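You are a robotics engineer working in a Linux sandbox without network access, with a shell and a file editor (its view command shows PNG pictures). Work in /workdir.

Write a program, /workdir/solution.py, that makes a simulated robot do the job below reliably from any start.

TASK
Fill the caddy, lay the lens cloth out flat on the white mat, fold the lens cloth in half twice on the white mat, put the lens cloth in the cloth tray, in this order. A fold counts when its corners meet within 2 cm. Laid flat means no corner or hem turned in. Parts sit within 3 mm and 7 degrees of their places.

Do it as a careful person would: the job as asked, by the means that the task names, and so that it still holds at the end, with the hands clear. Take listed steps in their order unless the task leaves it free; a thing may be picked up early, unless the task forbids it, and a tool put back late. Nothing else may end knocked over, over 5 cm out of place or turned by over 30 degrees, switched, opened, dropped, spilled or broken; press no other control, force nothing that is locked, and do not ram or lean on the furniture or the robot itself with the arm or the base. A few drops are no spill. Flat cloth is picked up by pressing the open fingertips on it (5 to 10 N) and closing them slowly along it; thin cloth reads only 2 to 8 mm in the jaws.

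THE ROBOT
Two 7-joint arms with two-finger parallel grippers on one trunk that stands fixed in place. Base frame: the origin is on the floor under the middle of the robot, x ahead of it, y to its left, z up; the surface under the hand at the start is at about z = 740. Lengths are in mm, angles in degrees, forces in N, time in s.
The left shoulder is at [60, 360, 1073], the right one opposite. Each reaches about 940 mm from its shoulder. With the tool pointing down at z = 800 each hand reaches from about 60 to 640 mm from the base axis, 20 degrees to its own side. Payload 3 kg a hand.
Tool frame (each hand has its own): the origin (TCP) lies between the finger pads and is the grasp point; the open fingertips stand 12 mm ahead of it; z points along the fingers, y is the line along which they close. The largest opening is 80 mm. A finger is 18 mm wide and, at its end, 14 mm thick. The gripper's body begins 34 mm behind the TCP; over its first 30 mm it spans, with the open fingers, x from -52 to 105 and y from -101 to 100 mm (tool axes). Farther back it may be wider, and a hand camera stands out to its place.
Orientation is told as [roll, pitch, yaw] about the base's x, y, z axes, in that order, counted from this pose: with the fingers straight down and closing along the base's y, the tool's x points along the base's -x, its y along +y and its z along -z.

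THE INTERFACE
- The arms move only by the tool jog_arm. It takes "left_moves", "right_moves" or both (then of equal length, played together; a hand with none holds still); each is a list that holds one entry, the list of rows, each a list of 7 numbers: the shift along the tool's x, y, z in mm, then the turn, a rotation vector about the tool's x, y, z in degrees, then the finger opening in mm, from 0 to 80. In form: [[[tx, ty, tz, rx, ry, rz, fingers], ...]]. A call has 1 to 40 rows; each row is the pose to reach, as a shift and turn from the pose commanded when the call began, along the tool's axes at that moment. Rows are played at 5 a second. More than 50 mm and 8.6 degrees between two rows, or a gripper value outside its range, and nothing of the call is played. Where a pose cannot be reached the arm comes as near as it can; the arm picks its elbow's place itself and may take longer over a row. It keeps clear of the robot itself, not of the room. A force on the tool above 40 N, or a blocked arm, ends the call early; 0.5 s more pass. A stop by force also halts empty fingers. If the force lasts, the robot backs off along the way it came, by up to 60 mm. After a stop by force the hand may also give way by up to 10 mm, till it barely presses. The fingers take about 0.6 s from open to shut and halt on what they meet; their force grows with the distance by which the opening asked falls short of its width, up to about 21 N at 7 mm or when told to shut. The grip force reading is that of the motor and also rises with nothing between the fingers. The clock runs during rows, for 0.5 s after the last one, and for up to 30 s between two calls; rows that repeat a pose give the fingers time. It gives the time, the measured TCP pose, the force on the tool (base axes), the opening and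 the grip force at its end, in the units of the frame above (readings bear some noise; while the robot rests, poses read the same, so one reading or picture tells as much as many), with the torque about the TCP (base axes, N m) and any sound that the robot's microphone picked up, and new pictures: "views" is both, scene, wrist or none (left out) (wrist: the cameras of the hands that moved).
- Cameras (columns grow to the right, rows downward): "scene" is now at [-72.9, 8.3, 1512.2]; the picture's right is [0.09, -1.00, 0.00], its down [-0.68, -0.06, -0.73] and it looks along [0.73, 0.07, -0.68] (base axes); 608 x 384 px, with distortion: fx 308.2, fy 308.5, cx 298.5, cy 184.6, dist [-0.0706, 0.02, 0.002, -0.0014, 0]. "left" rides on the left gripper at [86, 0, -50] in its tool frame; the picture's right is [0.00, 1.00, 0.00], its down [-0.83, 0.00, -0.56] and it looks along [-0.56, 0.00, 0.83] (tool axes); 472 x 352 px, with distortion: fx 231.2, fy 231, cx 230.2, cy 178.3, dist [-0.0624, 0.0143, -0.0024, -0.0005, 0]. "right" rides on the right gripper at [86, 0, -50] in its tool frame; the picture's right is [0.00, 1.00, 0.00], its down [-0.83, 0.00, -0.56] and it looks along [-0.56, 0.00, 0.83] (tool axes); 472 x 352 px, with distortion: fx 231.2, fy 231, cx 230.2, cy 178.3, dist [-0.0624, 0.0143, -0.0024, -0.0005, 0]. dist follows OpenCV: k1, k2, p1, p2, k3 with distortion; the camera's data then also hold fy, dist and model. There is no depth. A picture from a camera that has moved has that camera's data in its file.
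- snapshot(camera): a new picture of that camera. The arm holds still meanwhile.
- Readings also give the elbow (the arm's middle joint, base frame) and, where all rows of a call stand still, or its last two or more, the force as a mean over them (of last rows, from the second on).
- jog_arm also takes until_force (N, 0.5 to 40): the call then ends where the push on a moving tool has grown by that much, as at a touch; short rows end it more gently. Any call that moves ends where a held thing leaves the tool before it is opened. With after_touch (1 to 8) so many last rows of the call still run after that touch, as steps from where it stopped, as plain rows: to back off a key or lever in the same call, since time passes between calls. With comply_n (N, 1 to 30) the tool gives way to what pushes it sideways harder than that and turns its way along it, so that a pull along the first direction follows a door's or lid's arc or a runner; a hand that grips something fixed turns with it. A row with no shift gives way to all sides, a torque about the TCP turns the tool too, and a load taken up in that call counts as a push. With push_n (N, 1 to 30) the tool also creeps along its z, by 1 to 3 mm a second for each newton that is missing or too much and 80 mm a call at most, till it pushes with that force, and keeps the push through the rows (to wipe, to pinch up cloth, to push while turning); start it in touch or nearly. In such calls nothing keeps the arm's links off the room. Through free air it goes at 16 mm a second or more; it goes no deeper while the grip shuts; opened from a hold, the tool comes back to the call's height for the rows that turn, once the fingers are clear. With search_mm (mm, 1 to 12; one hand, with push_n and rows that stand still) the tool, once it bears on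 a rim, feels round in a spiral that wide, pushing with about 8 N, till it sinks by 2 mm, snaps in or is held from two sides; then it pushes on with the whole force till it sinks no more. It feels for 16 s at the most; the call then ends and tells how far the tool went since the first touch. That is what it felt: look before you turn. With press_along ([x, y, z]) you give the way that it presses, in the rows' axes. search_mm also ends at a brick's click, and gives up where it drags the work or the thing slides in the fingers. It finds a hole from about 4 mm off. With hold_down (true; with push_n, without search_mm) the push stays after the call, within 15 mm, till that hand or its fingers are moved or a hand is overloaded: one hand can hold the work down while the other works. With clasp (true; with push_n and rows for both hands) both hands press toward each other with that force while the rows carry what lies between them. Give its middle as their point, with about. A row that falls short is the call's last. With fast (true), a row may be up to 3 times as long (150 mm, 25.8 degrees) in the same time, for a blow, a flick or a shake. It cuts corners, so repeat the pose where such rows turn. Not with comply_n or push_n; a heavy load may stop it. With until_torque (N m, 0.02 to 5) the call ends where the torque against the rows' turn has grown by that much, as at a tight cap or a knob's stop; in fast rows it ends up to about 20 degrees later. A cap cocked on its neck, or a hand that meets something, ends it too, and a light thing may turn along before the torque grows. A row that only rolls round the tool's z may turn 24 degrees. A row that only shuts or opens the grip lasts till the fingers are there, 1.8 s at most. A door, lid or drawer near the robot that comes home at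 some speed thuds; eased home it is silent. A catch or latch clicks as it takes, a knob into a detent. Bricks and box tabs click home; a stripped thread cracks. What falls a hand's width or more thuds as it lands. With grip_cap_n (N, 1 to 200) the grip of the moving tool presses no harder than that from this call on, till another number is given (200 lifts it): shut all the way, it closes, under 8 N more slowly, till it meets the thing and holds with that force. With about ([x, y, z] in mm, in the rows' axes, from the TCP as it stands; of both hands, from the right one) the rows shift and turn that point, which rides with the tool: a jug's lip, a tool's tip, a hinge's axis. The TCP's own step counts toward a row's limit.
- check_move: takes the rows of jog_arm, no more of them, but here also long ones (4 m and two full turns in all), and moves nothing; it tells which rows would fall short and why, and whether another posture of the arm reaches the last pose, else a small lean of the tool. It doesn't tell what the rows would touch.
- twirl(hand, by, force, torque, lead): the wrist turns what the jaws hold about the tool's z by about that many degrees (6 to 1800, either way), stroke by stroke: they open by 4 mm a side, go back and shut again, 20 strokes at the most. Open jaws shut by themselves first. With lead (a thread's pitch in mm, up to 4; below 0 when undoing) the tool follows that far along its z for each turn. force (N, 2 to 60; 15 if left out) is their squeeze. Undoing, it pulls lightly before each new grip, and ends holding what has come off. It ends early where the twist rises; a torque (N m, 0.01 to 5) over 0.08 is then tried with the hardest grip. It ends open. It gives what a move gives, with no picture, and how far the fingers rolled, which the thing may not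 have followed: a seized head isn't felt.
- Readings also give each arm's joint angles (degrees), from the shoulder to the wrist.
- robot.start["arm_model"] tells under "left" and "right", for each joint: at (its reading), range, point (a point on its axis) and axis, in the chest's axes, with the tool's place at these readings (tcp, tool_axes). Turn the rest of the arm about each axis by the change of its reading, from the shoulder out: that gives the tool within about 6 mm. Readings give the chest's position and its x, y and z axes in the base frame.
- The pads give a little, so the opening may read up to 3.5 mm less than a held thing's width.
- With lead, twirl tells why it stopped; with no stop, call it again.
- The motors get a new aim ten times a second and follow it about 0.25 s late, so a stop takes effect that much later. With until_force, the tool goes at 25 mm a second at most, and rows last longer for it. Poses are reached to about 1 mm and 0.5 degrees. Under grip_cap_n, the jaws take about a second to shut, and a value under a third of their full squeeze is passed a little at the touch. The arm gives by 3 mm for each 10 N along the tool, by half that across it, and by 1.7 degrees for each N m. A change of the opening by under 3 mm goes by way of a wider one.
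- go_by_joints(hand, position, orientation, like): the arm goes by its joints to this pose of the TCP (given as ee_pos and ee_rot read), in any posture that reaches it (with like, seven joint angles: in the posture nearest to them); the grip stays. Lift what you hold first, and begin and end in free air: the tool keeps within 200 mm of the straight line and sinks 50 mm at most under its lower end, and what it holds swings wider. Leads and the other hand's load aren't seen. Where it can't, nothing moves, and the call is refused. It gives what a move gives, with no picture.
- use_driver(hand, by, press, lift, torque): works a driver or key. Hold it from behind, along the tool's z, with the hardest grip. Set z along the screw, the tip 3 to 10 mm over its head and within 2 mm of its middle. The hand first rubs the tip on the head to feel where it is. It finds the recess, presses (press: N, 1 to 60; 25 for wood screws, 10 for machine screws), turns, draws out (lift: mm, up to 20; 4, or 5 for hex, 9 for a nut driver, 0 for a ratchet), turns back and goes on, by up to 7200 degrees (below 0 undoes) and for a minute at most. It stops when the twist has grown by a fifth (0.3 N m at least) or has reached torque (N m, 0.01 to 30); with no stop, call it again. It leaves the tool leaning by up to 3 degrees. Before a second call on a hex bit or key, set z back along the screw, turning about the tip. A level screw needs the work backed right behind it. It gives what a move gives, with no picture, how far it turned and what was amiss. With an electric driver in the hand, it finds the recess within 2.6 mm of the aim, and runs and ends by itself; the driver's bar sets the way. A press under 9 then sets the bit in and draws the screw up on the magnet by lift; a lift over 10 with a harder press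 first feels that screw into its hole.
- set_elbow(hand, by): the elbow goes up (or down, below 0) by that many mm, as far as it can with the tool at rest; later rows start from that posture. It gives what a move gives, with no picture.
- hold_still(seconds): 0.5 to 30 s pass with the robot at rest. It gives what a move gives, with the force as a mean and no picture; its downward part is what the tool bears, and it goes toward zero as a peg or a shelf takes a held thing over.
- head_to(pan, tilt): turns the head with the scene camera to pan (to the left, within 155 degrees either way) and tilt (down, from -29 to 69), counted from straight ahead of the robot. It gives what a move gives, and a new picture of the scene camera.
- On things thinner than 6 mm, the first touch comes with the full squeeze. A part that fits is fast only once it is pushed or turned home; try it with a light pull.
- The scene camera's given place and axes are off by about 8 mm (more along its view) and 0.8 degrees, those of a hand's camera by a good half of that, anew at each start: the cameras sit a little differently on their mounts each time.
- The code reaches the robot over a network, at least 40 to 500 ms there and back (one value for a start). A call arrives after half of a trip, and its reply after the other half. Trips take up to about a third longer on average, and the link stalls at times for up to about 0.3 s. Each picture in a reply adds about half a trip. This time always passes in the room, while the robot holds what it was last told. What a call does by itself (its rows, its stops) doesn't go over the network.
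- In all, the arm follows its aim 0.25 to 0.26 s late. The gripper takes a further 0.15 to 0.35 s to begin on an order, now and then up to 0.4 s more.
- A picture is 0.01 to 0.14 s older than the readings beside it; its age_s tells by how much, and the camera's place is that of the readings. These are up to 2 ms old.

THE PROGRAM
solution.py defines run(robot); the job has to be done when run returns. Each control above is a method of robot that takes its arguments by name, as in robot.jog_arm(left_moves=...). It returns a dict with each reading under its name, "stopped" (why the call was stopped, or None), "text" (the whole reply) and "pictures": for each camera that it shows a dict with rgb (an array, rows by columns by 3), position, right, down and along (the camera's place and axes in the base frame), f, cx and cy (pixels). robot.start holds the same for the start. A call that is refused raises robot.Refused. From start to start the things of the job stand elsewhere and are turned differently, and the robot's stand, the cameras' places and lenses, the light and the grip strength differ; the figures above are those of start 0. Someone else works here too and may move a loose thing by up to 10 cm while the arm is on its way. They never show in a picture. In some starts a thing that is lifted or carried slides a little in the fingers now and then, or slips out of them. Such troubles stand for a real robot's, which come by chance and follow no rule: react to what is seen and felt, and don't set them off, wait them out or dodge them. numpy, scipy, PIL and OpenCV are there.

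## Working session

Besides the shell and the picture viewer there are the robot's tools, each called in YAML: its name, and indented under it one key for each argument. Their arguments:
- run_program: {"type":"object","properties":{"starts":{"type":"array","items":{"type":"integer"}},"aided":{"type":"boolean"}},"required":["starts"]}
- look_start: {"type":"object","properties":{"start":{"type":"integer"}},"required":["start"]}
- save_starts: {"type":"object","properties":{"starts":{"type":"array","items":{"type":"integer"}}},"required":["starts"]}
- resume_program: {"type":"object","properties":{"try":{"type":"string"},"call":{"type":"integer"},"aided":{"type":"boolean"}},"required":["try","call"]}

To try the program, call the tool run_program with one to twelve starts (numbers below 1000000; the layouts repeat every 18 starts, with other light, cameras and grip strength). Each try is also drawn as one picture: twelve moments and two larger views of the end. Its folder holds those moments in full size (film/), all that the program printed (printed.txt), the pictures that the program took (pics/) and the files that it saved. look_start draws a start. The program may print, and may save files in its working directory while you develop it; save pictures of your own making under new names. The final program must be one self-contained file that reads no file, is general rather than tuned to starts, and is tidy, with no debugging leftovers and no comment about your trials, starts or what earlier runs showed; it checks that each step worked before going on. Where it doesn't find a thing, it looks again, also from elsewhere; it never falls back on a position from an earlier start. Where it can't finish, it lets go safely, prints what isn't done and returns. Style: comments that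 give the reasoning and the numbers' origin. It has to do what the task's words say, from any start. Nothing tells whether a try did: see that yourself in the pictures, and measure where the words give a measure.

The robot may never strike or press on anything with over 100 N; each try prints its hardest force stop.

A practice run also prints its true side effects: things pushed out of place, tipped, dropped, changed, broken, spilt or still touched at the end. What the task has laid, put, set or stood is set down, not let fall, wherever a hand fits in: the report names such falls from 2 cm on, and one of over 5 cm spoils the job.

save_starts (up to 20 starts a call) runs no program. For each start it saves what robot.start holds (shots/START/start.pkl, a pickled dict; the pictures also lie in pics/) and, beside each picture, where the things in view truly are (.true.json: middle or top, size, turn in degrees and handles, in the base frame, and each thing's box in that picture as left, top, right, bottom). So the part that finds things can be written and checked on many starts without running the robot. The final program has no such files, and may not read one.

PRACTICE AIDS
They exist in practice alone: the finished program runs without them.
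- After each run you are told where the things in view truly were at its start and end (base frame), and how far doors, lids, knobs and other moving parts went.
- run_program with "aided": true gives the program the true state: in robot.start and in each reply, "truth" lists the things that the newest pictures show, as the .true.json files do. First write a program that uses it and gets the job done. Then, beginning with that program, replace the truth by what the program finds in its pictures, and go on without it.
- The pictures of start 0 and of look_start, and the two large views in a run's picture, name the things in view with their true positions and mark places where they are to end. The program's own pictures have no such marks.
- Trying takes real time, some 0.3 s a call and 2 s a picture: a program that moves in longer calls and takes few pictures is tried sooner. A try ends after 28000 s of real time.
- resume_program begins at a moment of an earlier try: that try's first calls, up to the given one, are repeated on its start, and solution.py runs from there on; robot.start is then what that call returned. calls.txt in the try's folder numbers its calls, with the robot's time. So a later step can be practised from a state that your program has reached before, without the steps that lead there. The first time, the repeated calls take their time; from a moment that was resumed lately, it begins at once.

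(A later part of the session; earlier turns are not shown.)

```bash
cd /workdir; cat src/00_head.py src/10_arms.py src/50_bench.py src/70_sheet.py src/99_main.py
```

```text
"""Fill the lens-cleaning caddy, lay the lens cloth flat on the mat, fold it twice and put it in its tray.

Lengths are in mm, angles in degrees, forces in N, places in the base frame.
"""
import contextlib
import itertools

import cv2
import numpy as np
from scipy import ndimage
from scipy.optimize import least_squares, minimize
from scipy.spatial.distance import cdist
from scipy.spatial.transform import Rotation


class Trouble(Exception):
    """A step that cannot be finished."""


def unit(v):
    v = np.asarray(v, float)
    return v / max(np.linalg.norm(v), 1e-9)


def heading(degrees):
    return np.array([np.cos(np.radians(degrees)), np.sin(np.radians(degrees))])


def azimuth(v):
    return float(np.degrees(np.arctan2(v[1], v[0])))


def wrap(degrees, period=360.0):
    return (degrees + period / 2) % period - period / 2


def left_of(v):
    return np.array([-v[1], v[0]])


def dist(a, b):
    return float(np.linalg.norm(np.asarray(a, float) - np.asarray(b, float)))


# ---------------------------------------------------------------------------------------------- arms
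#
# A pose is [x, y, z, yaw, lean_x, lean_y]: the tool points down, is turned by yaw about the vertical, and its
# fingers then swing toward the lean vector by that vector's length. The hand camera looks toward the azimuth
# "yaw" and the fingers close across it. Yaw is never wrapped, so straight lines between poses wind the wrist
# in a known way.

HANDS = ("left", "right")
SIDE = {"left": 1.0, "right": -1.0}
OTHER = {"left": "right", "right": "left"}
SHOULDER = {h: np.array([60.0, 360.0 * SIDE[h], 1073.0]) for h in HANDS}
DOWN = np.diag([-1.0, 1.0, -1.0])
TIP = 12.0              # the fingertips stand this far ahead of the TCP
# Sections of a finger from its tip back: tool z, half its width, and how far its inner and outer faces lie outside
# the pad's plane. The tip's figures are the task's, the flare behind the pad was read from the hand cameras.
FINGER = ((12.0, 9.0, 0.0, 14.0), (-9.0, 9.0, 0.0, 16.0), (-34.0, 11.0, 6.0, 30.0))
PALM = ((-52.0, 105.0), (-101.0, 101.0), (-200.0, -34.0))      # the task's figures, taken on up to the wrist
# Within that box the hand is a flat body and, as the pictures show, a narrow bracket with the camera.
BODY, BRACKET = ((-52.0, 52.0), *PALM[1:]), (PALM[0], (-28.0, 28.0), PALM[2])
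# From the arm model: shoulder to wrist centre at full stretch, and the wrist centre's offsets from the TCP.
STRETCH, WRIST_BACK, WRIST_ASIDE = 719.0, 207.0, 88.0
# The last joint turns from -209 to 119, so yaw may differ this much from the arm's own azimuth (left arm;
# the right one is its mirror image). 20 degrees are kept in hand, since the elbow's place shifts the limit.
YAW_RANGE = (-189.0, 99.0)


def pose(xy, z, yaw=0.0, lean=(0.0, 0.0)):
    return np.array([xy[0], xy[1], z, yaw, lean[0], lean[1]], float)


def shifted(p, x=0.0, y=0.0, z=0.0):
    return p + [x, y, z, 0, 0, 0]


def at_height(p, z):
    return shifted(p, z=z - p[2])


def swing(lean):
    return Rotation.from_rotvec([lean[1], -lean[0], 0.0], degrees=True).as_matrix()


def axes(p):
    """The tool's x, y and z as columns."""
    c, s = heading(p[3])
    return swing(p[4:]) @ np.array([[c, -s, 0], [s, c, 0], [0, 0, 1]]) @ DOWN


def pose_of(position, rotation, near_yaw):
    z = rotation[:, 2]
    lean = unit(z[:2]) * np.degrees(np.arccos(np.clip(-z[2], -1, 1)))
    yaw = azimuth((swing(lean).T @ rotation @ DOWN)[:, 0])
    return np.array([*position, near_yaw + wrap(yaw - near_yaw), *lean])


def tipped(p, pivot, toward, degrees):
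    """The pose turned about a pivot, so that what stood upright leans that way."""
    turn = swing(-degrees * np.asarray(toward))
    return pose_of(pivot + turn @ (p[:3] - pivot), turn @ axes(p), p[3])


def spun(p, pivot, degrees):
    """The pose turned about the vertical through a pivot."""
    return pose(pivot + turned(p[:2] - pivot, degrees), p[2], p[3] + degrees, turned(p[4:], degrees))


def on_edge(xy, z, yaw, lean):
    """The pose that has the fingertips' low edge at this point, or their middle if they are level."""
    p = pose(xy, z, yaw, lean)
    tool = axes(p)
    return shifted(p, *-(tool @ [-FINGER[0][1] * np.sign(round(tool[2, 0], 2)), 0, TIP]))


def outward(hand, xy):
    return unit(np.asarray(xy[:2]) - SHOULDER[hand][:2])


def spare_reach(hand, p):
    """How much farther the arm could stretch at this pose; below 0 it falls short."""
    z = axes(p)[:, 2]
    to_shoulder = SHOULDER[hand] - (p[:3] - WRIST_BACK * z)
    along = to_shoulder @ z
    return STRETCH - np.hypot(along, np.linalg.norm(to_shoulder - along * z) - WRIST_ASIDE)


def yaw_room(hand, p):
    """Degrees left before the wrist's stop."""
    turn = SIDE[hand] * (p[3] - azimuth(outward(hand, p)))
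    return min(turn - YAW_RANGE[0], YAW_RANGE[1] - turn)


def within_reach(hand, p, spare=15.0, most=70.0):
    """The pose, leaned outward just as far as the reach needs."""
    q = p.copy()
    while spare_reach(hand, q) < spare and np.linalg.norm(q[4:]) < most:
        q[4:] += outward(hand, q)
    return q


def hand_gap(p, opening, points, palm=PALM):
    """The least room between the hand and these points; below 0 they would touch."""
    q = (points - p[:3]) @ axes(p)
    heights, half, inner, outer = np.array(FINGER[::-1]).T
    x, y, z = abs(q[:, 0]), abs(q[:, 1]) - opening / 2, q[:, 2]
    fingers = [x - np.interp(z, heights, half), np.interp(z, heights, inner) - y, y - np.interp(z, heights, outer),
               z - TIP]
    low, high = np.array(palm).T
    return float(min(np.max(fingers, 0).min(), np.maximum(low - q, q - high).max(1).min()))


def palm_corners(p):
    return p[:3] + np.array(list(itertools.product(*PALM))) @ axes(p).T


def palm_height(p):
    return palm_corners(p)[:, 2].min()


class Arms:
    """Moves the hands through poses and keeps the newest readings."""

    def __init__(self, robot):
        self.robot = robot
        self.reply = robot.start
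        self.aim = {h: np.zeros(6) for h in HANDS}
        self.opening = {h: float(np.clip(robot.start[h + "_gripper_width"], 0, 80)) for h in HANDS}
        self.sync(HANDS)

    def measured(self, hand):
        rotation = Rotation.from_euler("xyz", self.reply[hand + "_ee_rot"], degrees=True).as_matrix() @ DOWN
        return pose_of(self.reply[hand + "_ee_pos"], rotation, self.aim[hand][3])

    def width(self, hand):
        return self.reply[hand + "_gripper_width"]

    def force(self, hand):
        return np.array(self.reply[hand + "_force"], float)

    def move(self, ways, step=45.0, turn=8.0, rest=0, **options):
        """ways: for each hand a list of poses, or of (pose, opening); both lists are played in step.

        step and turn are the most that a row may shift and turn, rest the number of rows that stand still at
        the end. Tells whether the way was played to its end.
        """
        rows = {h: [(self.aim[h], self.opening[h])] for h in ways}
        for leg in zip(*ways.values()):
            goals = {h: w if isinstance(w, tuple) else (w, rows[h][-1][1]) for h, w in zip(ways, leg)}
            gaps = {h: goals[h][0] - rows[h][-1][0] for h in ways}
            count = max(max(np.linalg.norm(d[:3]) / step, (abs(d[3]) + np.linalg.norm(d[4:])) / turn, 1)
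                        for d in gaps.values())
            count = int(np.ceil(count - 1e-6))
            for h in ways:
                start = rows[h][-1][0]
                rows[h] += [(start + gaps[h] * (i + 1) / count, goals[h][1]) for i in range(count)]
        return self.play({h: r[1:] + r[-1:] * rest for h, r in rows.items()}, **options)

    def play(self, rows, **options):
        """Plays (pose, opening) rows, in as many calls as it takes."""
        while any(rows.values()):
            moves = {h: self._relative(h, r[:40]) for h, r in rows.items()}
            count = min(len(m) for m in moves.values())
            self.reply = self.robot.jog_arm(**{h + "_moves": [m[:count]] for h, m in moves.items()}, **options)
            for h in rows:
                goal, self.opening[h] = rows[h][count - 1]
                self.aim[h] = goal.copy()
                # After a stop, a push or a pose out of reach the robot aims at where the tool has got to.
                astray = dist(self.measured(h)[:3], goal[:3]) > 12
                if self.reply["stopped"] or "push_n" in options or astray:
                    self.aim[h] = self.measured(h)
            if self.reply["stopped"]:
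                return False
            rows = {h: r[count:] for h, r in rows.items()}
        return True

    def _relative(self, hand, rows):
        """Rows in the tool's axes, as far as a rotation vector tells them without doubt (under a half turn)."""
        start, base, out = self.aim[hand], axes(self.aim[hand]), []
        for p, opening in rows:
            turn = Rotation.from_matrix(base.T @ axes(p)).as_rotvec(degrees=True)
            if np.linalg.norm(turn) > 165:
                break
            out.append([float(v) for v in (*(base.T @ (p[:3] - start[:3])), *turn, np.clip(opening, 0, 80))])
        return out

    def go(self, hand, *way, **options):
        return self.move({hand: list(way)}, **options)

    def trim(self, hand, goal):
        """Takes out what is left between the resting tool and the goal."""
        for _ in range(2):
            now = self.measured(hand)
            if dist(now[:3], goal[:3]) < 0.4 and dist(now[3:], goal[3:]) < 0.4:
                break
            self.aim[hand] = now
            self.go(hand, goal, rest=2)
        self.aim[hand] = goal.copy()

    def sync(self, hands):
        """Takes the aim from the readings. After a push they agree only once the tool is in free air again."""
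        for hand in hands:
            self.aim[hand] = self.measured(hand)

    def grip(self, openings, rows=3, **options):
        """Sets the fingers of one hand or of both, with the tool standing still."""
        return self.play({h: [(self.aim[h], w)] * rows for h, w in openings.items()}, **options)

    def set_posture(self, hand, slack):
        """Swings the elbow to 20 degrees outside its top place, if it has wandered off by more than slack.

        Left to itself it drifts with each turn of the hand, till a joint is at its stop or, with the hands side by
        side, the forearms touch. Both arms read alike when they stand as mirror images.
        """
        bearing = -SIDE[hand] * azimuth(outward(hand, self.aim[hand]))
        like = [bearing - 20, 35.0, 22.0, 100.0, -20.0, 50.0, bearing + 20 + SIDE[hand] * self.aim[hand][3]]
        if np.abs(np.subtract(self.reply[hand + "_joint angles"], like))[[0, 2]].max() > slack:
            with contextlib.suppress(self.robot.Refused):
                self.reply = self.robot.go_by_joints(hand=hand, position=list(self.reply[hand + "_ee_pos"]),
                                                     orientation=list(self.reply[hand + "_ee_rot"]),
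                                                     like=[float(a) for a in like])
                self.sync([hand])

    def wait(self, seconds):
        self.reply = self.robot.hold_still(seconds=seconds)


# ------------------------------------------------------------------------------------------ the bench

class Bench:
    """What all steps share: the arms, the cameras, the mat and the tray."""

    def __init__(self, robot):
        self.robot, self.arms = robot, Arms(robot)
        self.mounts = {name: np.zeros(6) for name in (*HANDS, "scene")}
        self.whites = {name: np.full(3, 200.0) for name in self.mounts}
        self.mat, self.tray, self.first_views = None, None, []
        self.obstacles = np.zeros((0, 3))       # points on the filled caddy

    def look(self, name):
        picture = self.robot.snapshot(camera=name)["pictures"][name]
        hand = (self.arms.measured(name), self.arms.width(name)) if name in HANDS else ()
        return View(name, picture, self.mounts, self.whites, *hand)

    def rest_pose(self, hand):
        """Beside the table's front corner, where the arm hides nothing from the head."""
        return pose((400, 650 * SIDE[hand]), 1050)

    def park(self, *hands):
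        self.arms.move({h: [at_height(self.arms.aim[h], max(self.arms.aim[h][2], 950)), self.rest_pose(h)]
                        for h in hands})

    def ground(self, xy):
        return MAT_TOP if self.mat.beyond(xy) < 0 else TABLE

    def survey(self):
        """Finds the mat, and learns from it where the cameras truly sit and how they show white."""
        self.arms.move({h: [(self.rest_pose(h), 80)] for h in HANDS})
        for head in (None, (0, 43), (30, 43), (-30, 43)):
            if head:
                self.robot.head_to(pan=head[0], tilt=head[1])
            scene = self.look("scene")
            from_head = find_mat([scene])
            if from_head is None:
                continue
            views = [scene] + self.mat_views(from_head)
            from_hands = find_mat(views[1:])
            if from_hands is not None:
                for name in self.whites:
                    self.whites[name] = mat_white([v for v in views if v.name == name], from_hands)
                self.mat = calibrate(views, {"scene": from_head, "left": from_hands, "right": from_hands})
                self.tray = find_tray(views)
                if self.mat is not None and self.tray is not None:
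                    self.first_views = views
                    return
            self.park(*HANDS)
        raise Trouble("the white mat and the tray were not found")

    def mat_views(self, mat):
        """Each hand looks at the mat from its side and from the front; the left, which needs the finest aim for
        the caddy, looks across it the other way too."""
        def over(hand, ahead, aside, z, yaw):
            return within_reach(hand, pose(mat.middle + [ahead, aside * SIDE[hand]], z, yaw * SIDE[hand]))

        views = []
        for place in ((-80, 190, 970, -90), (-140, 220, 1000, 0)):
            self.arms.move({h: [over(h, *place)] for h in HANDS}, rest=4)
            views += [self.look(h) for h in HANDS]
        across = over("left", -50, 40, 960, 75 + azimuth(outward("left", mat.middle)))
        self.arms.move({"left": [across], "right": [self.rest_pose("right")]}, rest=4)
        return views + [self.look("left")]


# ------------------------------------------------------------------------------------ seeing the cloth

CLOTH_SIDE = 280.0      # as measured on the cloth lying flat
CLOTH_TOP = MAT_TOP + 2.0


class Shape:
    """The cloth's outline on the table, as one picture shows it.

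    middle, turn and size are those of the smallest rectangle round it; size[0] runs ahead and size[1] across.
    """

    def __init__(self, view, z=CLOTH_TOP):
        self.grid = Grid((400, -800), (1080, 800), 2.0)
        shown = self.grid.of(view, view.mask("clear"), z) > 0.99
        yellow = self.grid.of(view, view.mask("yellow"), z) * shown
        labels, _ = ndimage.label(ndimage.binary_opening(ndimage.gaussian_filter(yellow, 0.7) > 0.5))
        self.mask = ndimage.binary_fill_holes(labels == 1 + np.argmax(np.bincount(labels.ravel(), minlength=2)[1:]))
        self.points = self.grid.xy[self.mask]
        self.share = len(self.points) * (self.grid.cell / CLOTH_SIDE) ** 2      # of the flat cloth's area
        self.found = self.share > 0.08
        if self.found:
            self.whole = shown[ndimage.binary_dilation(self.mask, iterations=2)].all()
            self.depth = ndimage.distance_transform_edt(self.mask) * self.grid.cell
            rings, _ = cv2.findContours(self.mask.astype(np.uint8), cv2.RETR_EXTERNAL, cv2.CHAIN_APPROX_NONE)
            self.rim = self.grid.place(rings[0][:, 0, ::-1])
            self.turn = wrap(cv2.minAreaRect(self.rim.astype(np.float32))[2], 90)
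            local = turned(self.rim, -self.turn)
            self.middle = turned((local.min(0) + local.max(0)) / 2, self.turn)
            self.size = np.ptp(local, axis=0) + self.grid.cell

    def at(self, ahead, left):
        return self.middle + turned([ahead, left], self.turn)

    def span(self, way, aside=0.0):
        """Where the outline begins and ends on a line along way that passes aside of the middle."""
        offsets = self.points - self.middle
        along = offsets[abs(offsets @ left_of(way) - aside) < 12] @ way
        return np.percentile(along, [0.5, 99.5]) + [-1, 1] if len(along) else np.zeros(2)

    def corner(self, out):
        """The outline's tip in this direction."""
        along = self.rim @ out
        tip = self.rim[along > along.max() - 8].mean(0)
        return tip + (along.max() - tip @ out) * out

    def blunt(self):
        """The most that a corner of the rectangle lacks, as the leg of the triangle that is cut off."""
        local = turned(self.rim - self.middle, -self.turn)
        return self.size.sum() / 2 - min((local @ way).max() for way in ((1, 1), (1, -1), (-1, 1), (-1, -1)))

    def is_oblong(self, least, most, fill):
        return bool(np.all((least <= self.size) & (self.size <= most))
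                    and self.share * CLOTH_SIDE ** 2 >= fill * self.size.prod())

    def margin(self, xy):
        """How far this point lies inside the outline."""
        return float(self.grid.value(self.depth, np.asarray(xy)[None])[0])

    def hem(self, ahead):
        """The far hem (ahead = 1) or the near one (-1): its left corner, its right one and the way out of the cloth.
        None unless it has about its full length, runs across the table and has no cloth lying far beyond it."""
        left, right = (self.corner(unit([ahead, side])) for side in (1, -1))
        out = ahead * left_of(unit(right - left))
        if 245 < dist(left, right) < 300 and ahead * out[0] > 0.9 and ((self.rim - left) @ out).max() < 35:
            return left, right, out
        return None


def hanging_tip(views, top):
    """The lowest point of the cloth that hangs from top, and the cloth's middle 20 above that; None if there is none.

    Space that any picture shows to be free of yellow is carved away. What stays is close to the cloth round its
    lowest point, if one camera is about level with that.
    """
    cell = 3.0
    space = top[:3] + spread((150, cell), (150, cell))[:, None] @ np.eye(3)[:2] + np.outer(
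        np.arange(-60, TABLE - top[2], -cell), [0, 0, 1])
    kept, shown = np.ones(space.shape[:2], bool), np.zeros(space.shape[:2])
    for view in views:
        pixels = view.pixels(space[kept])
        clear = sample(view.mask("clear"), pixels) > 0.99
        shown[kept] += clear
        kept[kept] = ~clear | (sample(ndimage.maximum_filter(view.mask("yellow"), 3), pixels) > 0.3)
    side = int(np.sqrt(len(space)))
    labels, _ = ndimage.label((kept & (shown == len(views))).reshape(side, side, -1), np.ones((3, 3, 3)))
    sizes = np.bincount(labels.ravel(), minlength=2)[1:]
    if sizes.max() < 60:
        return None
    cloth = space[labels.reshape(kept.shape) == 1 + sizes.argmax()]
    low = np.sort(cloth[:, 2])[3]
    tip = cloth[cloth[:, 2] <= low + cell].mean(0)
    slice_ = cloth[(abs(cloth[:, 2] - low - 20) < 7) & (np.linalg.norm(cloth - tip, axis=1) < 45)]
    return tip, slice_.mean(0) if len(slice_) else tip


def layer_edges(view, point, out):
    """From a hand that hovers over the doubled cloth's edge: how far out from the point the lower layer ends, and
    the upper one, on either side between the fingers. The upper hem shows as a thin dark line; where there is
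    none, it is the outline."""
    steps, found = np.arange(-40, 25, 0.5), []
    for side in (-1, 1):
        places = point + steps[:, None, None] * out + side * np.arange(12, 27)[:, None] * left_of(out)
        pixels = view.pixels(lifted(places, CLOTH_TOP))
        yellow, light = (sample(image, pixels).mean(1) for image in (view.mask("yellow"), view.rgb[..., :2].sum(-1)))
        outline = steps[yellow > 0.5].max(initial=steps[0])
        dips = (1 - light / ndimage.grey_closing(light, 11)) * (steps < outline - 3)
        found.append((outline, steps[dips.argmax()] if dips.max() > 0.07 else outline))
    return np.array(found).T


def run(robot):
    bench, undone = Bench(robot), "filling the caddy, and all work on the lens cloth"
    try:
        bench.survey()
        Filling(bench).run()
        undone = "laying out, folding and stowing the lens cloth"
        Folding(bench).run()
    except (Trouble, robot.Refused) as trouble:
        print(f"Not done: {undone} ({trouble}).")
    bench.park(*HANDS)
```

```bash
cd /workdir; for f in dev/mk.sh dev/log.py dev/cl.py dev/rs.py dev/ab.py dev/c1.py dev/p.py dev/c2.py dev/c3.py dev/full.py dev/cadlog.py; do echo "=== $f"; cat $f; done
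```

```text
=== dev/mk.sh
#!/bin/bash
cd /workdir; cat $(ls src/*.py | grep -v 99_) dev/dbg.py dev/log.py "$@" > solution.py; python3 -c "import py_compile;py_compile.compile('solution.py',doraise=True)" && python3 -m pyflakes solution.py 2>/dev/null | head
=== dev/log.py

_LOG=open('log.txt','w')
def log(*a):
    print(*a,file=_LOG); _LOG.flush()
def fmt(v):
    if isinstance(v,np.ndarray): return str(np.round(v,1).tolist()) if v.size<=12 else f'<{v.shape}>'
    if isinstance(v,(float,np.floating)): return f'{v:.2f}'
    if isinstance(v,(list,tuple)): return '('+', '.join(fmt(x) for x in v[:8])+')'
    if isinstance(v,dict): return '{'+', '.join(f'{k}:{fmt(x)}' for k,x in v.items())+'}'
    if hasattr(v,'name'): return str(v.name)
    return str(v)[:60]
_CLOCK=[0,0]; _CAP=[2700,1e9]; _JOINTS=open('joints.txt','w')
def trace(cls,*names):
    for n in names:
        def mk(f,n=n):
            def g(self,*a,**k):
                r=f(self,*a,**k); log(f'[{_CLOCK[0]:.0f}s c{_CLOCK[1]}] {n}{fmt(a)} -> {fmt(r)}'); return r
            return g
        setattr(cls,n,mk(getattr(cls,n)))
class Spy:
    def __init__(s,r): s._r=r; s.start=r.start; s.Refused=r.Refused; s.last=None
    def __getattr__(s,n):
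        f=getattr(s._r,n)
        def g(**k):
            global _T0
            r=f(**k); _CLOCK[1]+=1; s.last=r
            if _CLOCK[1]==1: _T0=time.time()
            if isinstance(r,dict) and 'clock' in r:
                _CLOCK[0]=r['clock']
                if n!='snapshot': print(_CLOCK[1],round(r['clock']),n[:4],*[(np.round(r[h+'_ee_pos']).astype(int).tolist(),np.round(r[h+'_joint angles']).astype(int).tolist()) for h in HANDS],file=_JOINTS,flush=True)
                if time.time()-_T0>_CAP[0] or r['clock']>_CAP[1]: _CAP[0]=_CAP[1]=1e9; raise Trouble('dev time cap')
                if r.get('stopped') and 'as much as was asked' not in str(r['stopped']) : log(f'[{r["clock"]:.0f}s c{_CLOCK[1]}] !! {n} stopped: {r["stopped"]}')
                if r.get('sound'): log('   sound',r['sound'])
            return r
        return g
_look=Bench.look; _SHOTS=[]
def _look2(self,name):
    v=_look(self,name); r=self.robot.last
    _SHOTS.append(dict(name=name,pic=r['pictures'][name],tool=v.tool,opening=v.opening,truth=r.get('truth'),clock=_CLOCK[0],call=_CLOCK[1]))
    v.shot=len(_SHOTS)-1; v.truth=r.get('truth'); return v
Bench.look=_look2
def save_all(bench):
    keep(dict(shots=_SHOTS,mounts=bench.mounts,whites=bench.whites,mat=bench.mat and (bench.mat.middle,bench.mat.turn,bench.mat.side)),'all')
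=== dev/cl.py

# ---- cloth experiment helpers
def tc(truth):
    t=truth_of({'truth':truth},'lens cloth')
    if not t: return ''
    c=np.array(t['own_corners'],float); d=cdist(c,c)
    return f"TRUE {[[int(x) for x in q[:2]] for q in c]} sides {[int(d[i,i-1]) for i in range(4)]} max {d.max():.0f} top {t['top_z']:.0f} open {t['lies_open']}"
def desc(s,tag=''):
    if not s.found: return log(tag,'no shape')
    log(f'[{_CLOCK[0]:.0f}s c{_CLOCK[1]}] {tag} shot {len(_SHOTS)-1} a{s.share:.3f} at',s.middle.round().astype(int).tolist(),f't{s.turn:.0f}',s.size.round().astype(int).tolist(),f'blunt {s.blunt():.0f} hems {2*(s.hem(1) is not None)+(s.hem(-1) is not None)}','' if s.whole else 'PART',tc(_SHOTS[-1]['truth']))
_fi=Handling.find
def _fi2(self,near):
    s=_fi(self,near); desc(s,'SEE'); return s
Handling.find=_fi2
_ht=hanging_tip
def hanging_tip(views,top):
    r=_ht(views,top)
    t=truth_of({'truth':views[-1].truth},'lens cloth'); log(f'  tip shot {len(_SHOTS)-1}',r and r[0].round().astype(int).tolist(),t and [int(x) for x in min(t['own_corners'],key=lambda c:c[2])])
    return r
_ca=Handling.carry
def _ca2(self,ways,**k):
    _ca(self,ways,**k)
    for h,w in ways.items():
        g=w[-1][0] if isinstance(w[-1],tuple) else w[-1]; e=self.arms.measured(h)-g
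        if np.abs(e).max()>9: log(f'   c{_CLOCK[1]} off',h,g.round().astype(int).tolist(),e.round().astype(int).tolist(),[int(a) for a in self.arms.reply[h+'_joint angles']])
Handling.carry=_ca2
_pi=Handling.pinch
def _pi2(self,takes,*a,**k):
    try: _pi(self,takes,*a,**k)
    finally: log(f'  c{_CLOCK[1]} pinch',*[f'{h[0]} {self.arms.measured(h).round().astype(int).tolist()} w{self.arms.width(h)}' for h in takes])
Handling.pinch=_pi2
def _mark(cls,*names):
    for n in names:
        def mk(f,n=n):
            def g(self,*a,**k):
                log(f'  > {n} c{_CLOCK[1]}')
                try: return f(self,*a,**k)
                except Mishap as e: log(f'  MISHAP c{_CLOCK[1]} in {n}:',e,[self.arms.width(h) for h in HANDS]); raise
            return g
        setattr(cls,n,mk(getattr(cls,n)))
_mark(Spreading,'gather','hold_diagonal','hold_neighbours','take_lowest','take_hem','lay_toward','lay_away','slide'); _mark(Folding,'fold_first','fold_second','stow','slide_tray')
trace(Spreading,'stretch')
def begin(robot):
    if 'left_ee_pos' not in robot.start: robot.start=robot.hold_still(seconds=.5)
    global _T0; _T0=time.time()
    return Bench(Spy(robot))
def corners_log(b,tag,ang=90,hand='right'):
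    v=b.look(hand); t=truth_of({'truth':v.truth},'lens cloth')
    if not t: log(tag,'no truth'); return
    c=np.array(t['own_corners'],float); l=turned(c[:,:2]-c[:,:2].mean(0),-ang)
    log(tag,'shot',v.shot,'along',l[:,0].round().astype(int).tolist(),'across',l[:,1].round().astype(int).tolist(),'z',c[:,2].astype(int).tolist(),'max',round(cdist(c,c).max()),'top',t['top_z'],'at',c[:,:2].mean(0).round())

_ft=Folding.find_tray
def _ft2(self,*a):
    t=_ft(self,*a); q=truth_of({'truth':_SHOTS[-1]['truth']},'clean tray') or {}; log(f'  c{_CLOCK[1]} tray shot {len(_SHOTS)-1}',t.middle.round().tolist(),t.turn,'TRUE',{k:v for k,v in q.items() if k in ('top','middle','turn','turned_deg','turn_deg','yaw')}); return t
Folding.find_tray=_ft2

def four(b,tag,hand=None,ang=0):
    v=b.look(hand or 'scene'); t=truth_of({'truth':v.truth},'lens cloth')
    if not t: return log(tag,'no truth')
    c=np.array(t['own_corners'],float); l=turned(c-c.mean(0),-ang)
    log(f'FOUR {tag} #{v.shot} c{_CLOCK[1]} x',l[:,0].round().astype(int).tolist(),'y',l[:,1].round().astype(int).tolist(),'z',(c[:,2]-742).astype(int).tolist(),'max',round(cdist(c,c).max()),'top',t['top_z'])
=== dev/rs.py

_REST={'079_start2': ({'left': [-4.537, 4.917, 9.51, -0.084, 0.184, 0.09], 'right': [3.01, 1.578, 6.034, 0.343, 0.252, 0.34], 'scene': [-2.972, -2.349, 21.402, 0.464, 0.41, 0.676]}, {'left': [191.508, 194.212, 178.885], 'right': [193.933, 203.504, 197.275], 'scene': [191.0, 191.793, 181.0]}, ([739.812, 100.153], -0.017301975519259057, 339.46216803188986), ([920.0, -224.0], 21.0, 190), ([812.0, 416.0], 0.0), 279.4), '079_start9': ({'left': [1.596, -0.412, -3.659, 0.252, -0.043, -0.27], 'right': [-2.552, 5.439, -8.008, 0.424, 0.423, 0.484], 'scene': [4.087, 1.506, 9.734, 0.289, 0.53, -0.815]}, {'left': [187.039,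 194.938, 192.656], 'right': [153.25, 161.938, 157.436], 'scene': [177.562, 188.938, 188.0]}, ([739.612, 199.325], -0.06064283298298081, 339.1284441713915), ([888.0, -120.0], -1.0, 190), ([808.0, 516.0], 0.0), 272.0), '079_start0': ({'left': [-1.212, -1.42, -3.525, -0.171, -0.227, -0.066], 'right': [3.186, 0.339, -2.443, -0.234, 0.475, 0.273], 'scene': [-2.015, -4.057, -19.409, -0.49, 0.646, -0.917]}, {'left': [203.094, 202.531, 188.234], 'right': [207.0, 205.568, 193.531], 'scene': [210.312, 203.25, 188.392]}, ([739.691, 99.977], -0.0010609697992205148, 339.5319284210691), ([852.0, -244.0], 7.0, 190), ([816.0, 416.0], 0.0), 308.2)}
def restore(b):
    f=b.robot.snapshot(camera='scene')['pictures']['scene']['f']
    mo,wh,mat,tray,cad,_=min(_REST.values(),key=lambda r:abs(r[5]-f))
    b.mounts.update({k:np.array(v) for k,v in mo.items()}); b.whites.update({k:np.array(v) for k,v in wh.items()})
    b.mat=Square(*mat); b.tray=Square(*tray); c=Caddy(np.array(cad[0]),cad[1]); parts=make_parts()
    for i,p in enumerate(parts): p.place,p.axes=lifted(c.socket(i),Caddy.FLOOR),np.eye(3)
    b.obstacles=np.concatenate([c.skin()]+[p.skin() for p in parts]); b.first_views=[b.look('scene')]
    for h in HANDS:
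        if b.arms.width(h)<14: b.arms.opening[h]=0

=== dev/ab.py

def ab(b,tag,full=False):
    v=b.look('scene'); t=truth_of({'truth':v.truth},'lens cloth'); c=np.array(t['own_corners'],float); r=b.arms.reply
    log(f'AB {tag} c{_CLOCK[1]} x',c[:,0].astype(int).tolist(),'y',c[:,1].astype(int).tolist(),'z',(c[:,2]-742).astype(int).tolist(),'max',round(cdist(c,c).max()),
        *[f"{h[0]} F{r[h+'_force'][2]} T{r[h+'_torque'][0]} w{b.arms.width(h)}" for h in HANDS if full])
ON=[False]; _pl=Arms.play
def _pl2(self,rows,**k):
    r=_pl(self,rows,**k)
    if 'push_n' in k and ON[0] is not None: ON[0]=True
    if ON[0]: ab(B[0],'',min(self.aim[h][2] for h in HANDS)<765)
    return r
B=[None]; Arms.play=_pl2
def experiment(f):
    def run(robot):
        b=begin(robot); restore(b); B[0]=b
        try: f(b,Folding(b))
        except (Trouble,Mishap,robot.Refused) as e: log('TROUBLE',e); print('TROUBLE',e)
        finally: save_all(b); log('real',round(time.time()-_T0))
    return run
=== dev/c1.py

P=dict(near_off=0,far_off=0,near_in=7,over=10,lean=10,near_open=62,far_open=62,order='far',force=7)
def fold_second(self, shape):
        arms, far, near = self.arms, self.near_hand, OTHER[self.near_hand]
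        ahead, left = heading(shape.turn), heading(shape.turn + 90)
        way = heading(self.mat.turn + 90) * SIDE[self.tray_hand]
        aside = shape.span(left).mean()
        middle, (crease, hem) = shape.at(0, aside), shape.span(ahead, aside)
        near_line, far_line = middle - P['near_off'] * way, middle - P['far_off'] * way
        opens={near:P['near_open'],far:P['far_open']}
        def near_at(x):
            return on_edge(near_line + x * ahead, CLOTH_TOP, shape.turn - 180 * SIDE[near], 38 * ahead)
        def far_at(x, lean):
            return on_edge(far_line + x * ahead, CLOTH_TOP, shape.turn - 180 * SIDE[far], -lean * ahead)
        def press(hand, p, slide=0.0):
            arms.go(hand, (shifted(p, z=5),opens[hand]), step=10, turn=5, rest=1)
            way = [0] * 6 + [*np.linspace(0, slide, 6), slide] * bool(slide)
            self.check(arms.play({hand: [(shifted(arms.aim[hand], *(x * ahead)), opens[hand]) for x in way]},
                                 push_n=P['force'], press_along=(-axes(p)[2]).tolist()))
        def close(*hands):
            down, width = 0, {h:opens[h] for h in hands}
            for _ in range(5):
                n=int(max(width.values())/4)+1
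                if arms.play({h: [(shifted(arms.aim[h], z=-down), w) for w in [width[h]]*down+[*np.linspace(width[h],0,n+1)[1:],0,0]] for h in hands}):
                    break
                down, width = 1, {h:max(arms.width(h),0) for h in hands}
            self.bench.look(near); ab(self.bench,'closed '+str(hands),True)
        self.come_down({near: near_at(crease + 6), far: far_at(hem - 9, -2)}, 62, short=5)
        crease -= layer_edges(self.bench.look(near), near_line + crease * ahead, -ahead)[0].min()
        takes = {near: near_at(crease + P['near_in'])}
        press(near, takes[near])
        for _ in range(P['balance']):
            arms.wait(.6); t=np.array(arms.reply[near+'_torque'])[:2]@ahead; log('AB bal',arms.force(near),arms.reply[near+'_torque'])
            if abs(t)<.025: break
            p=arms.aim[near]; arms.go(near,tipped(p,p[:3]+TIP*axes(p)[:,2],-left,np.clip(t*9,-1.5,1.5)),rest=1)
        if P['light']:
            for _ in range(3):
                f=arms.force(near)[2]
                if f<P['light']+.5: break
                arms.go(near,shifted(arms.aim[near],z=(f-P['light'])/2.2),rest=3); log('AB light',arms.force(near),arms.reply[near+'_torque'])
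        bare=0
        for tries_left in (3, 2, 1, 0):
            lower, upper = hem + layer_edges(self.bench.look(far), far_line + hem * ahead, ahead)
            bare = min(lower - upper)
            log('edges', middle.round(1), np.round([crease, hem, *lower, *upper],1), _DIP[-2:])
            if bare > P['over'] + 1 or not tries_left:
                break
            press(far, far_at(upper.min() - 9, -2), bare - P['over'] - 8)
            self.lift([far], 8)
        takes[far] = far_at(min(upper.max() + P['over'], lower.min() - 2), P['lean'])
        press(far, takes[far]); self.bench.look(near); ab(self.bench,'pressed',True)
        if P['order']=='far': close(far); close(near)
        elif P['order']=='near': close(near); close(far)
        elif P['order']=='ease':
            for w0,w1 in P['steps']:
                arms.play({h:[(arms.aim[h],w) for w in [*np.linspace(w0,w1,int((w0-w1)/4)+1)[1:],w1,w1]] for h in HANDS})
                self.bench.look(near); ab(self.bench,f'at {w1}',True)
            arms.play({h:[(shifted(arms.aim[h],z=P['ease']),w1)]*2 for h in HANDS})
            ab(self.bench,'eased',True)
            for _ in range(3):
                if arms.play({h:[(arms.aim[h],w) for w in (16,8,0,0,0) if w<=max(arms.width(h) for h in HANDS)+1] for h in HANDS}): break
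            self.bench.look(near); ab(self.bench,'closed',True)
        else: close(near,far)
        self.holding = set(HANDS)
        self.check()
        for on in sorted(range(-35, 130, 10), key=lambda on: abs(on - 15)):
            end = np.array([middle[0], self.mat.middle[1]]) + on * way
            stations = self.laying(takes, middle, shape.turn, end, way)
            if all(self.fits(h, p) and self.fits(h, shifted(p, *(45 * way))) for s in stations for h, p in s.items()):
                break
        self.bench.look(far); ON[0]=True
        if P['taut']:
            d={near:-P['taut']/2*ahead,far:P['taut']/2*ahead}
            self.together({h:shifted(arms.aim[h],*d[h],6) for h in HANDS},rest=1)
            takes={h:shifted(takes[h],*d[h]) for h in HANDS}; stations = self.laying(takes, middle, shape.turn, end, way)
        self.lay_ridge(stations, way)
        return end + (self.CREASE - CLOTH_SIDE / 4) * way
Folding.fold_second=fold_second
_tg=Handling.together
def _tg2(self,*a,**k):
    _tg(self,*a,**k)
    if ON[0] and self.holding: self.bench.look(OTHER[self.near_hand])
Handling.together=_tg2
@experiment
def run(b,f):
    ON[0]=None; s=f.find(f.place-[60,0]); near=f.fold_second(s); ON[0]=None; s=f.find(near); ab(b,'done')
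=== dev/p.py

P.update(near_off=1,far_off=1,near_in=5,over=16,lean=11,order='ease',steps=((62,24),),ease=0,balance=3,light=1.8,taut=4)
=== dev/c2.py

_le=layer_edges
def layer_edges(*a):
    r=_le(*a); log('edges',r.round(1).tolist()); return r
_ps=Folding.pinch_strip
def _ps2(self,*a):
    r=_ps(self,*a); self.bench.look(OTHER[self.near_hand]); ab(self.bench,'pinched',True); return r
Folding.pinch_strip=_ps2
def closeup(f,s):
    hand=f.near_hand; out=unit(heading(s.turn-90*SIDE[f.tray_hand])+heading(s.turn)); yaw=wrap(azimuth(-out)+90*SIDE[hand])-90*SIDE[hand]
    f.travel({hand:pose(s.corner(out)-5*out,830,yaw)},{hand:80}); return f.bench.look(hand)
=== dev/c3.py

@experiment
def run(b,f):
    ON[0]=None; s=f.find(f.place-[60,0]); near=f.fold_second(s); s=f.find(near); closeup(f,s); ab(b,'folded')
    _li=f.lift
    def li(*a,**k):
        _li(*a,**k); b.look(f.near_hand); ab(b,'patted',True)
    f.lift=li; f.square_corners(s); del f.lift
    closeup(f,s); s=f.find(near); near=f.stow(s); s=f.find(near); ab(b,'stowed')
=== dev/full.py
def run(robot):
    b=begin(robot)
    try:
        b.survey(); Filling(b).run(); log('filled',f'c{_CLOCK[1]} {_CLOCK[0]:.0f}s real {time.time()-_T0:.0f}')
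        keep(dict(obstacles=b.obstacles,tray=(b.tray.middle,b.tray.turn)),'bench')
        Folding(b).run(); log(f'DONE c{_CLOCK[1]} {_CLOCK[0]:.0f}s')
        b.park(*HANDS)
    except (Trouble,Mishap,robot.Refused) as e: log('TROUBLE',e); print('TROUBLE',e); b.look('left'); b.look('right'); b.look('scene')
    finally: save_all(b); log('real',round(time.time()-_T0))
=== dev/cadlog.py

trace(Filling,'plan','route','search','stand_up','approach','refit','free_spot')
_sk=Filling.seek
def _sk2(self,part,views,*a,**k):
    r=_sk(self,part,views,*a,**k); t=next((t for t in (truth_of({'truth':v.truth},part.name) for v in views) if t),None)
    log('  seek',part.name,[v.shot for v in views],fmt(r),r and fmt(part.place+part.axes[:,2]*part.height/2),r and fmt(part.axes[:,2]),'true',t and (t['centre'],t['tilt'])); return r
Filling.seek=_sk2
_fc=Filling.find_caddy
def _fc2(self,*a):
    _fc(self,*a); log('  caddy',fmt(self.caddy.middle),fmt(self.caddy.turn),fmt(self.found),[self.seated(i) for i in range(5)])
Filling.find_caddy=_fc2
_LAST={}
_lk=Bench.look
def _lk2(self,name):
    v=_lk(self,name)
    for t in v.truth or []:
        c=np.array(t.get('centre',t.get('top')),float); o=_LAST.get(t['name'])
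        near=v.tool is not None and dist(c[:2],v.tool[:2])<30
        if o is not None and dist(o,c)>2.5 and not near: log(f'   MOVED shot {v.shot}',t['name'],o,'->',c,'tilt',t.get('tilt'))
        _LAST[t['name']]=c
    return v
Bench.look=_lk2
def true_in_tool(view,part):
    t=truth_of({'truth':view.truth},part.name)
    return t and ((np.array(t['centre'])-view.tool[:3])@axes(view.tool),t['tilt'])
_gi=Grip.__init__
def _gi2(self,part,view):
    _gi(self,part,view); self.t0=true_in_tool(view,part)
    log(f'  grip shot {view.shot}',part.name,'est',fmt(self.place+self.axes[:,2]*part.height/2),'true',fmt(self.t0),'w',view.opening)
Grip.__init__=_gi2
_gu=Grip.update
def _gu2(self,view):
    _gu(self,view); t=true_in_tool(view,self.part)
    log(f'  update shot {view.shot}',self.part.name,'moved',fmt(self.moved),'est',fmt(self.place+self.axes[:,2]*self.part.height/2),'true',fmt(t),'w',view.opening)
    if t and self.t0 and (dist(t[0],self.t0[0])>2.2 or t[1]>3): log('SLID',self.part.name,fmt(t[0]-self.t0[0]),t[1],'moved',fmt(self.moved))
    elif self.moved[0]>6 and self.moved[1]>1.6: log('false slip',self.part.name,fmt(self.moved))
Grip.update=_gu2
_ins=Filling.insert
def _ins2(self,*a):
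    r=_ins(self,*a); log('  insert',a[0],r,fmt(self.note)); 
    if len(self.note)>1 or not r: log('RETRY insert',a[0],r,len(self.note))
    return r
Filling.insert=_ins2
_cf=Filling.confirm
def _cf2(self,i,v):
    r=_cf(self,i,v); log(f'  confirm shot {v.shot}',i,r,fmt([float(x) for x in self.verdict])); return r
Filling.confirm=_cf2

_fl=fit_leaning
def fit_leaning(views,part,*a):
    r=_fl(views,part,*a); t=truth_of({'truth':views[0].truth},part.name); log('  leaning',fmt(r[0]),fmt(r[1]+r[2][:,2]*part.height/2),fmt(r[2][:,2]*57),'true',t and (t['centre'],t['tilt'])); return r
```

```bash
cd /workdir; grep -E 'AB|real|!!|edges|TROUB|MISH|SEE' runs/088_start2/log.txt | cut -c1-220; echo; grep -E 'AB|real|!!|edges|TROUB|MISH|SEE' runs/089_start2/log.txt | cut -c1-220
```

```text
[622s c4] SEE shot 1 a0.471 at [661, 82] t1 [143, 278] blunt 15 hems 3  TRUE [[719, -56], [723, -51], [722, 219], [722, 216]] sides [272, 6, 270, 3] max 275 top 752 open 0.5
AB bal [-2.3 -2.8  8.7] [-0.17, 0.04, -0.02]
AB bal [-0.4 -1.2  7.7] [0.29, 0.0, 0.01]
AB bal [ 0.4 -1.4  7.5] [0.13, 0.02, -0.03]
AB light [1.3 0.1 3.3] [-0.15, -0.01, 0.03]
AB light [ 1.3 -0.5  4.2] [-0.16, -0.01, 0.06]
AB light [-0.3  0.2  2.1] [-0.14, 0.02, 0.01]
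edges [661.3  82. ] [-64.9  69.7  70.2  70.2  70.2  70.2] [0.01, 0.0]
edges [661.3  82. ] [-64.9  69.7  70.2  69.7  49.7  52.2] [0.19, 0.35]
AB pressed c30 x [719, 722, 721, 722] y [-56, -48, 217, 216] z [9, 8, 1, 1] max 273 l F5.9 T-0.1 w61.9 r F2.4 T-0.17 w61.9
AB at 24 c33 x [728, 719, 731, 735] y [-43, -42, 209, 198] z [6, 8, 1, 1] max 252 l F6.0 T0.0 w23.2 r F2.3 T-0.08 w27.2
AB eased c35 x [728, 719, 730, 735] y [-43, -42, 209, 198] z [6, 7, 1, 1] max 252 l F7.0 T0.09 w23.1 r F0.0 T-0.01 w24.6
AB closed c38 x [730, 721, 730, 737] y [-34, -34, 200, 193] z [6, 7, 3, 1] max 234 l F6.3 T0.0 w3.2 r F2.4 T0.04 w1.9
AB  c41 x [730, 720, 728, 736] y [-33, -33, 200, 194] z [6, 7, 3, 1] max 233 l F0.0 T-0.01 w2.9 r F-0.4 T0.0 w1.9
AB  c44 x [730, 720, 720, 726] y [-16, -12, 183, 181] z [5, 7, 3, 1] max 199
AB  c47 x [731, 711, 709, 710] y [70, 68, 108, 87] z [51, 56, 55, 50] max 44
AB  c50 x [734, 719, 715, 714] y [254, 250, 292, 273] z [42, 45, 47, 42] max 43
AB  c53 x [734, 720, 716, 716] y [200, 190, 206, 207] z [1, 1, 5, 3] max 19
AB  c56 x [733, 720, 720, 715] y [200, 190, 200, 207] z [1, 0, 6, 3] max 19
AB  c58 x [733, 720, 720, 715] y [200, 190, 200, 207] z [1, 0, 6, 3] max 19
[711s c61] SEE shot 25 a0.243 at [661, 135] t0 [144, 144] blunt 28 hems 0  TRUE [[733, 200], [720, 190], [720, 200], [715, 207]] sides [19, 16, 11, 9] max 19 top 766 open 0.26
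AB done c62 x [733, 720, 720, 715] y [200, 190, 200, 207] z [1, 0, 6, 3] max 19
real 384

[622s c4] SEE shot 1 a0.471 at [661, 82] t1 [143, 278] blunt 15 hems 3  TRUE [[719, -56], [723, -51], [722, 219], [722, 216]] sides [272, 6, 270, 3] max 275 top 752 open 0.5
edges [[2.5, 0.5], [2.5, 0.5]]
edges [[1.0, 1.0], [1.0, 1.0]]
edges [[0.0, 0.0], [-20.5, -18.5]]
  MISHAP c20 in fold_second: the cloth is not in the fingers [6.6, 0.0]
TROUBLE the cloth is not in the fingers
real 123
```

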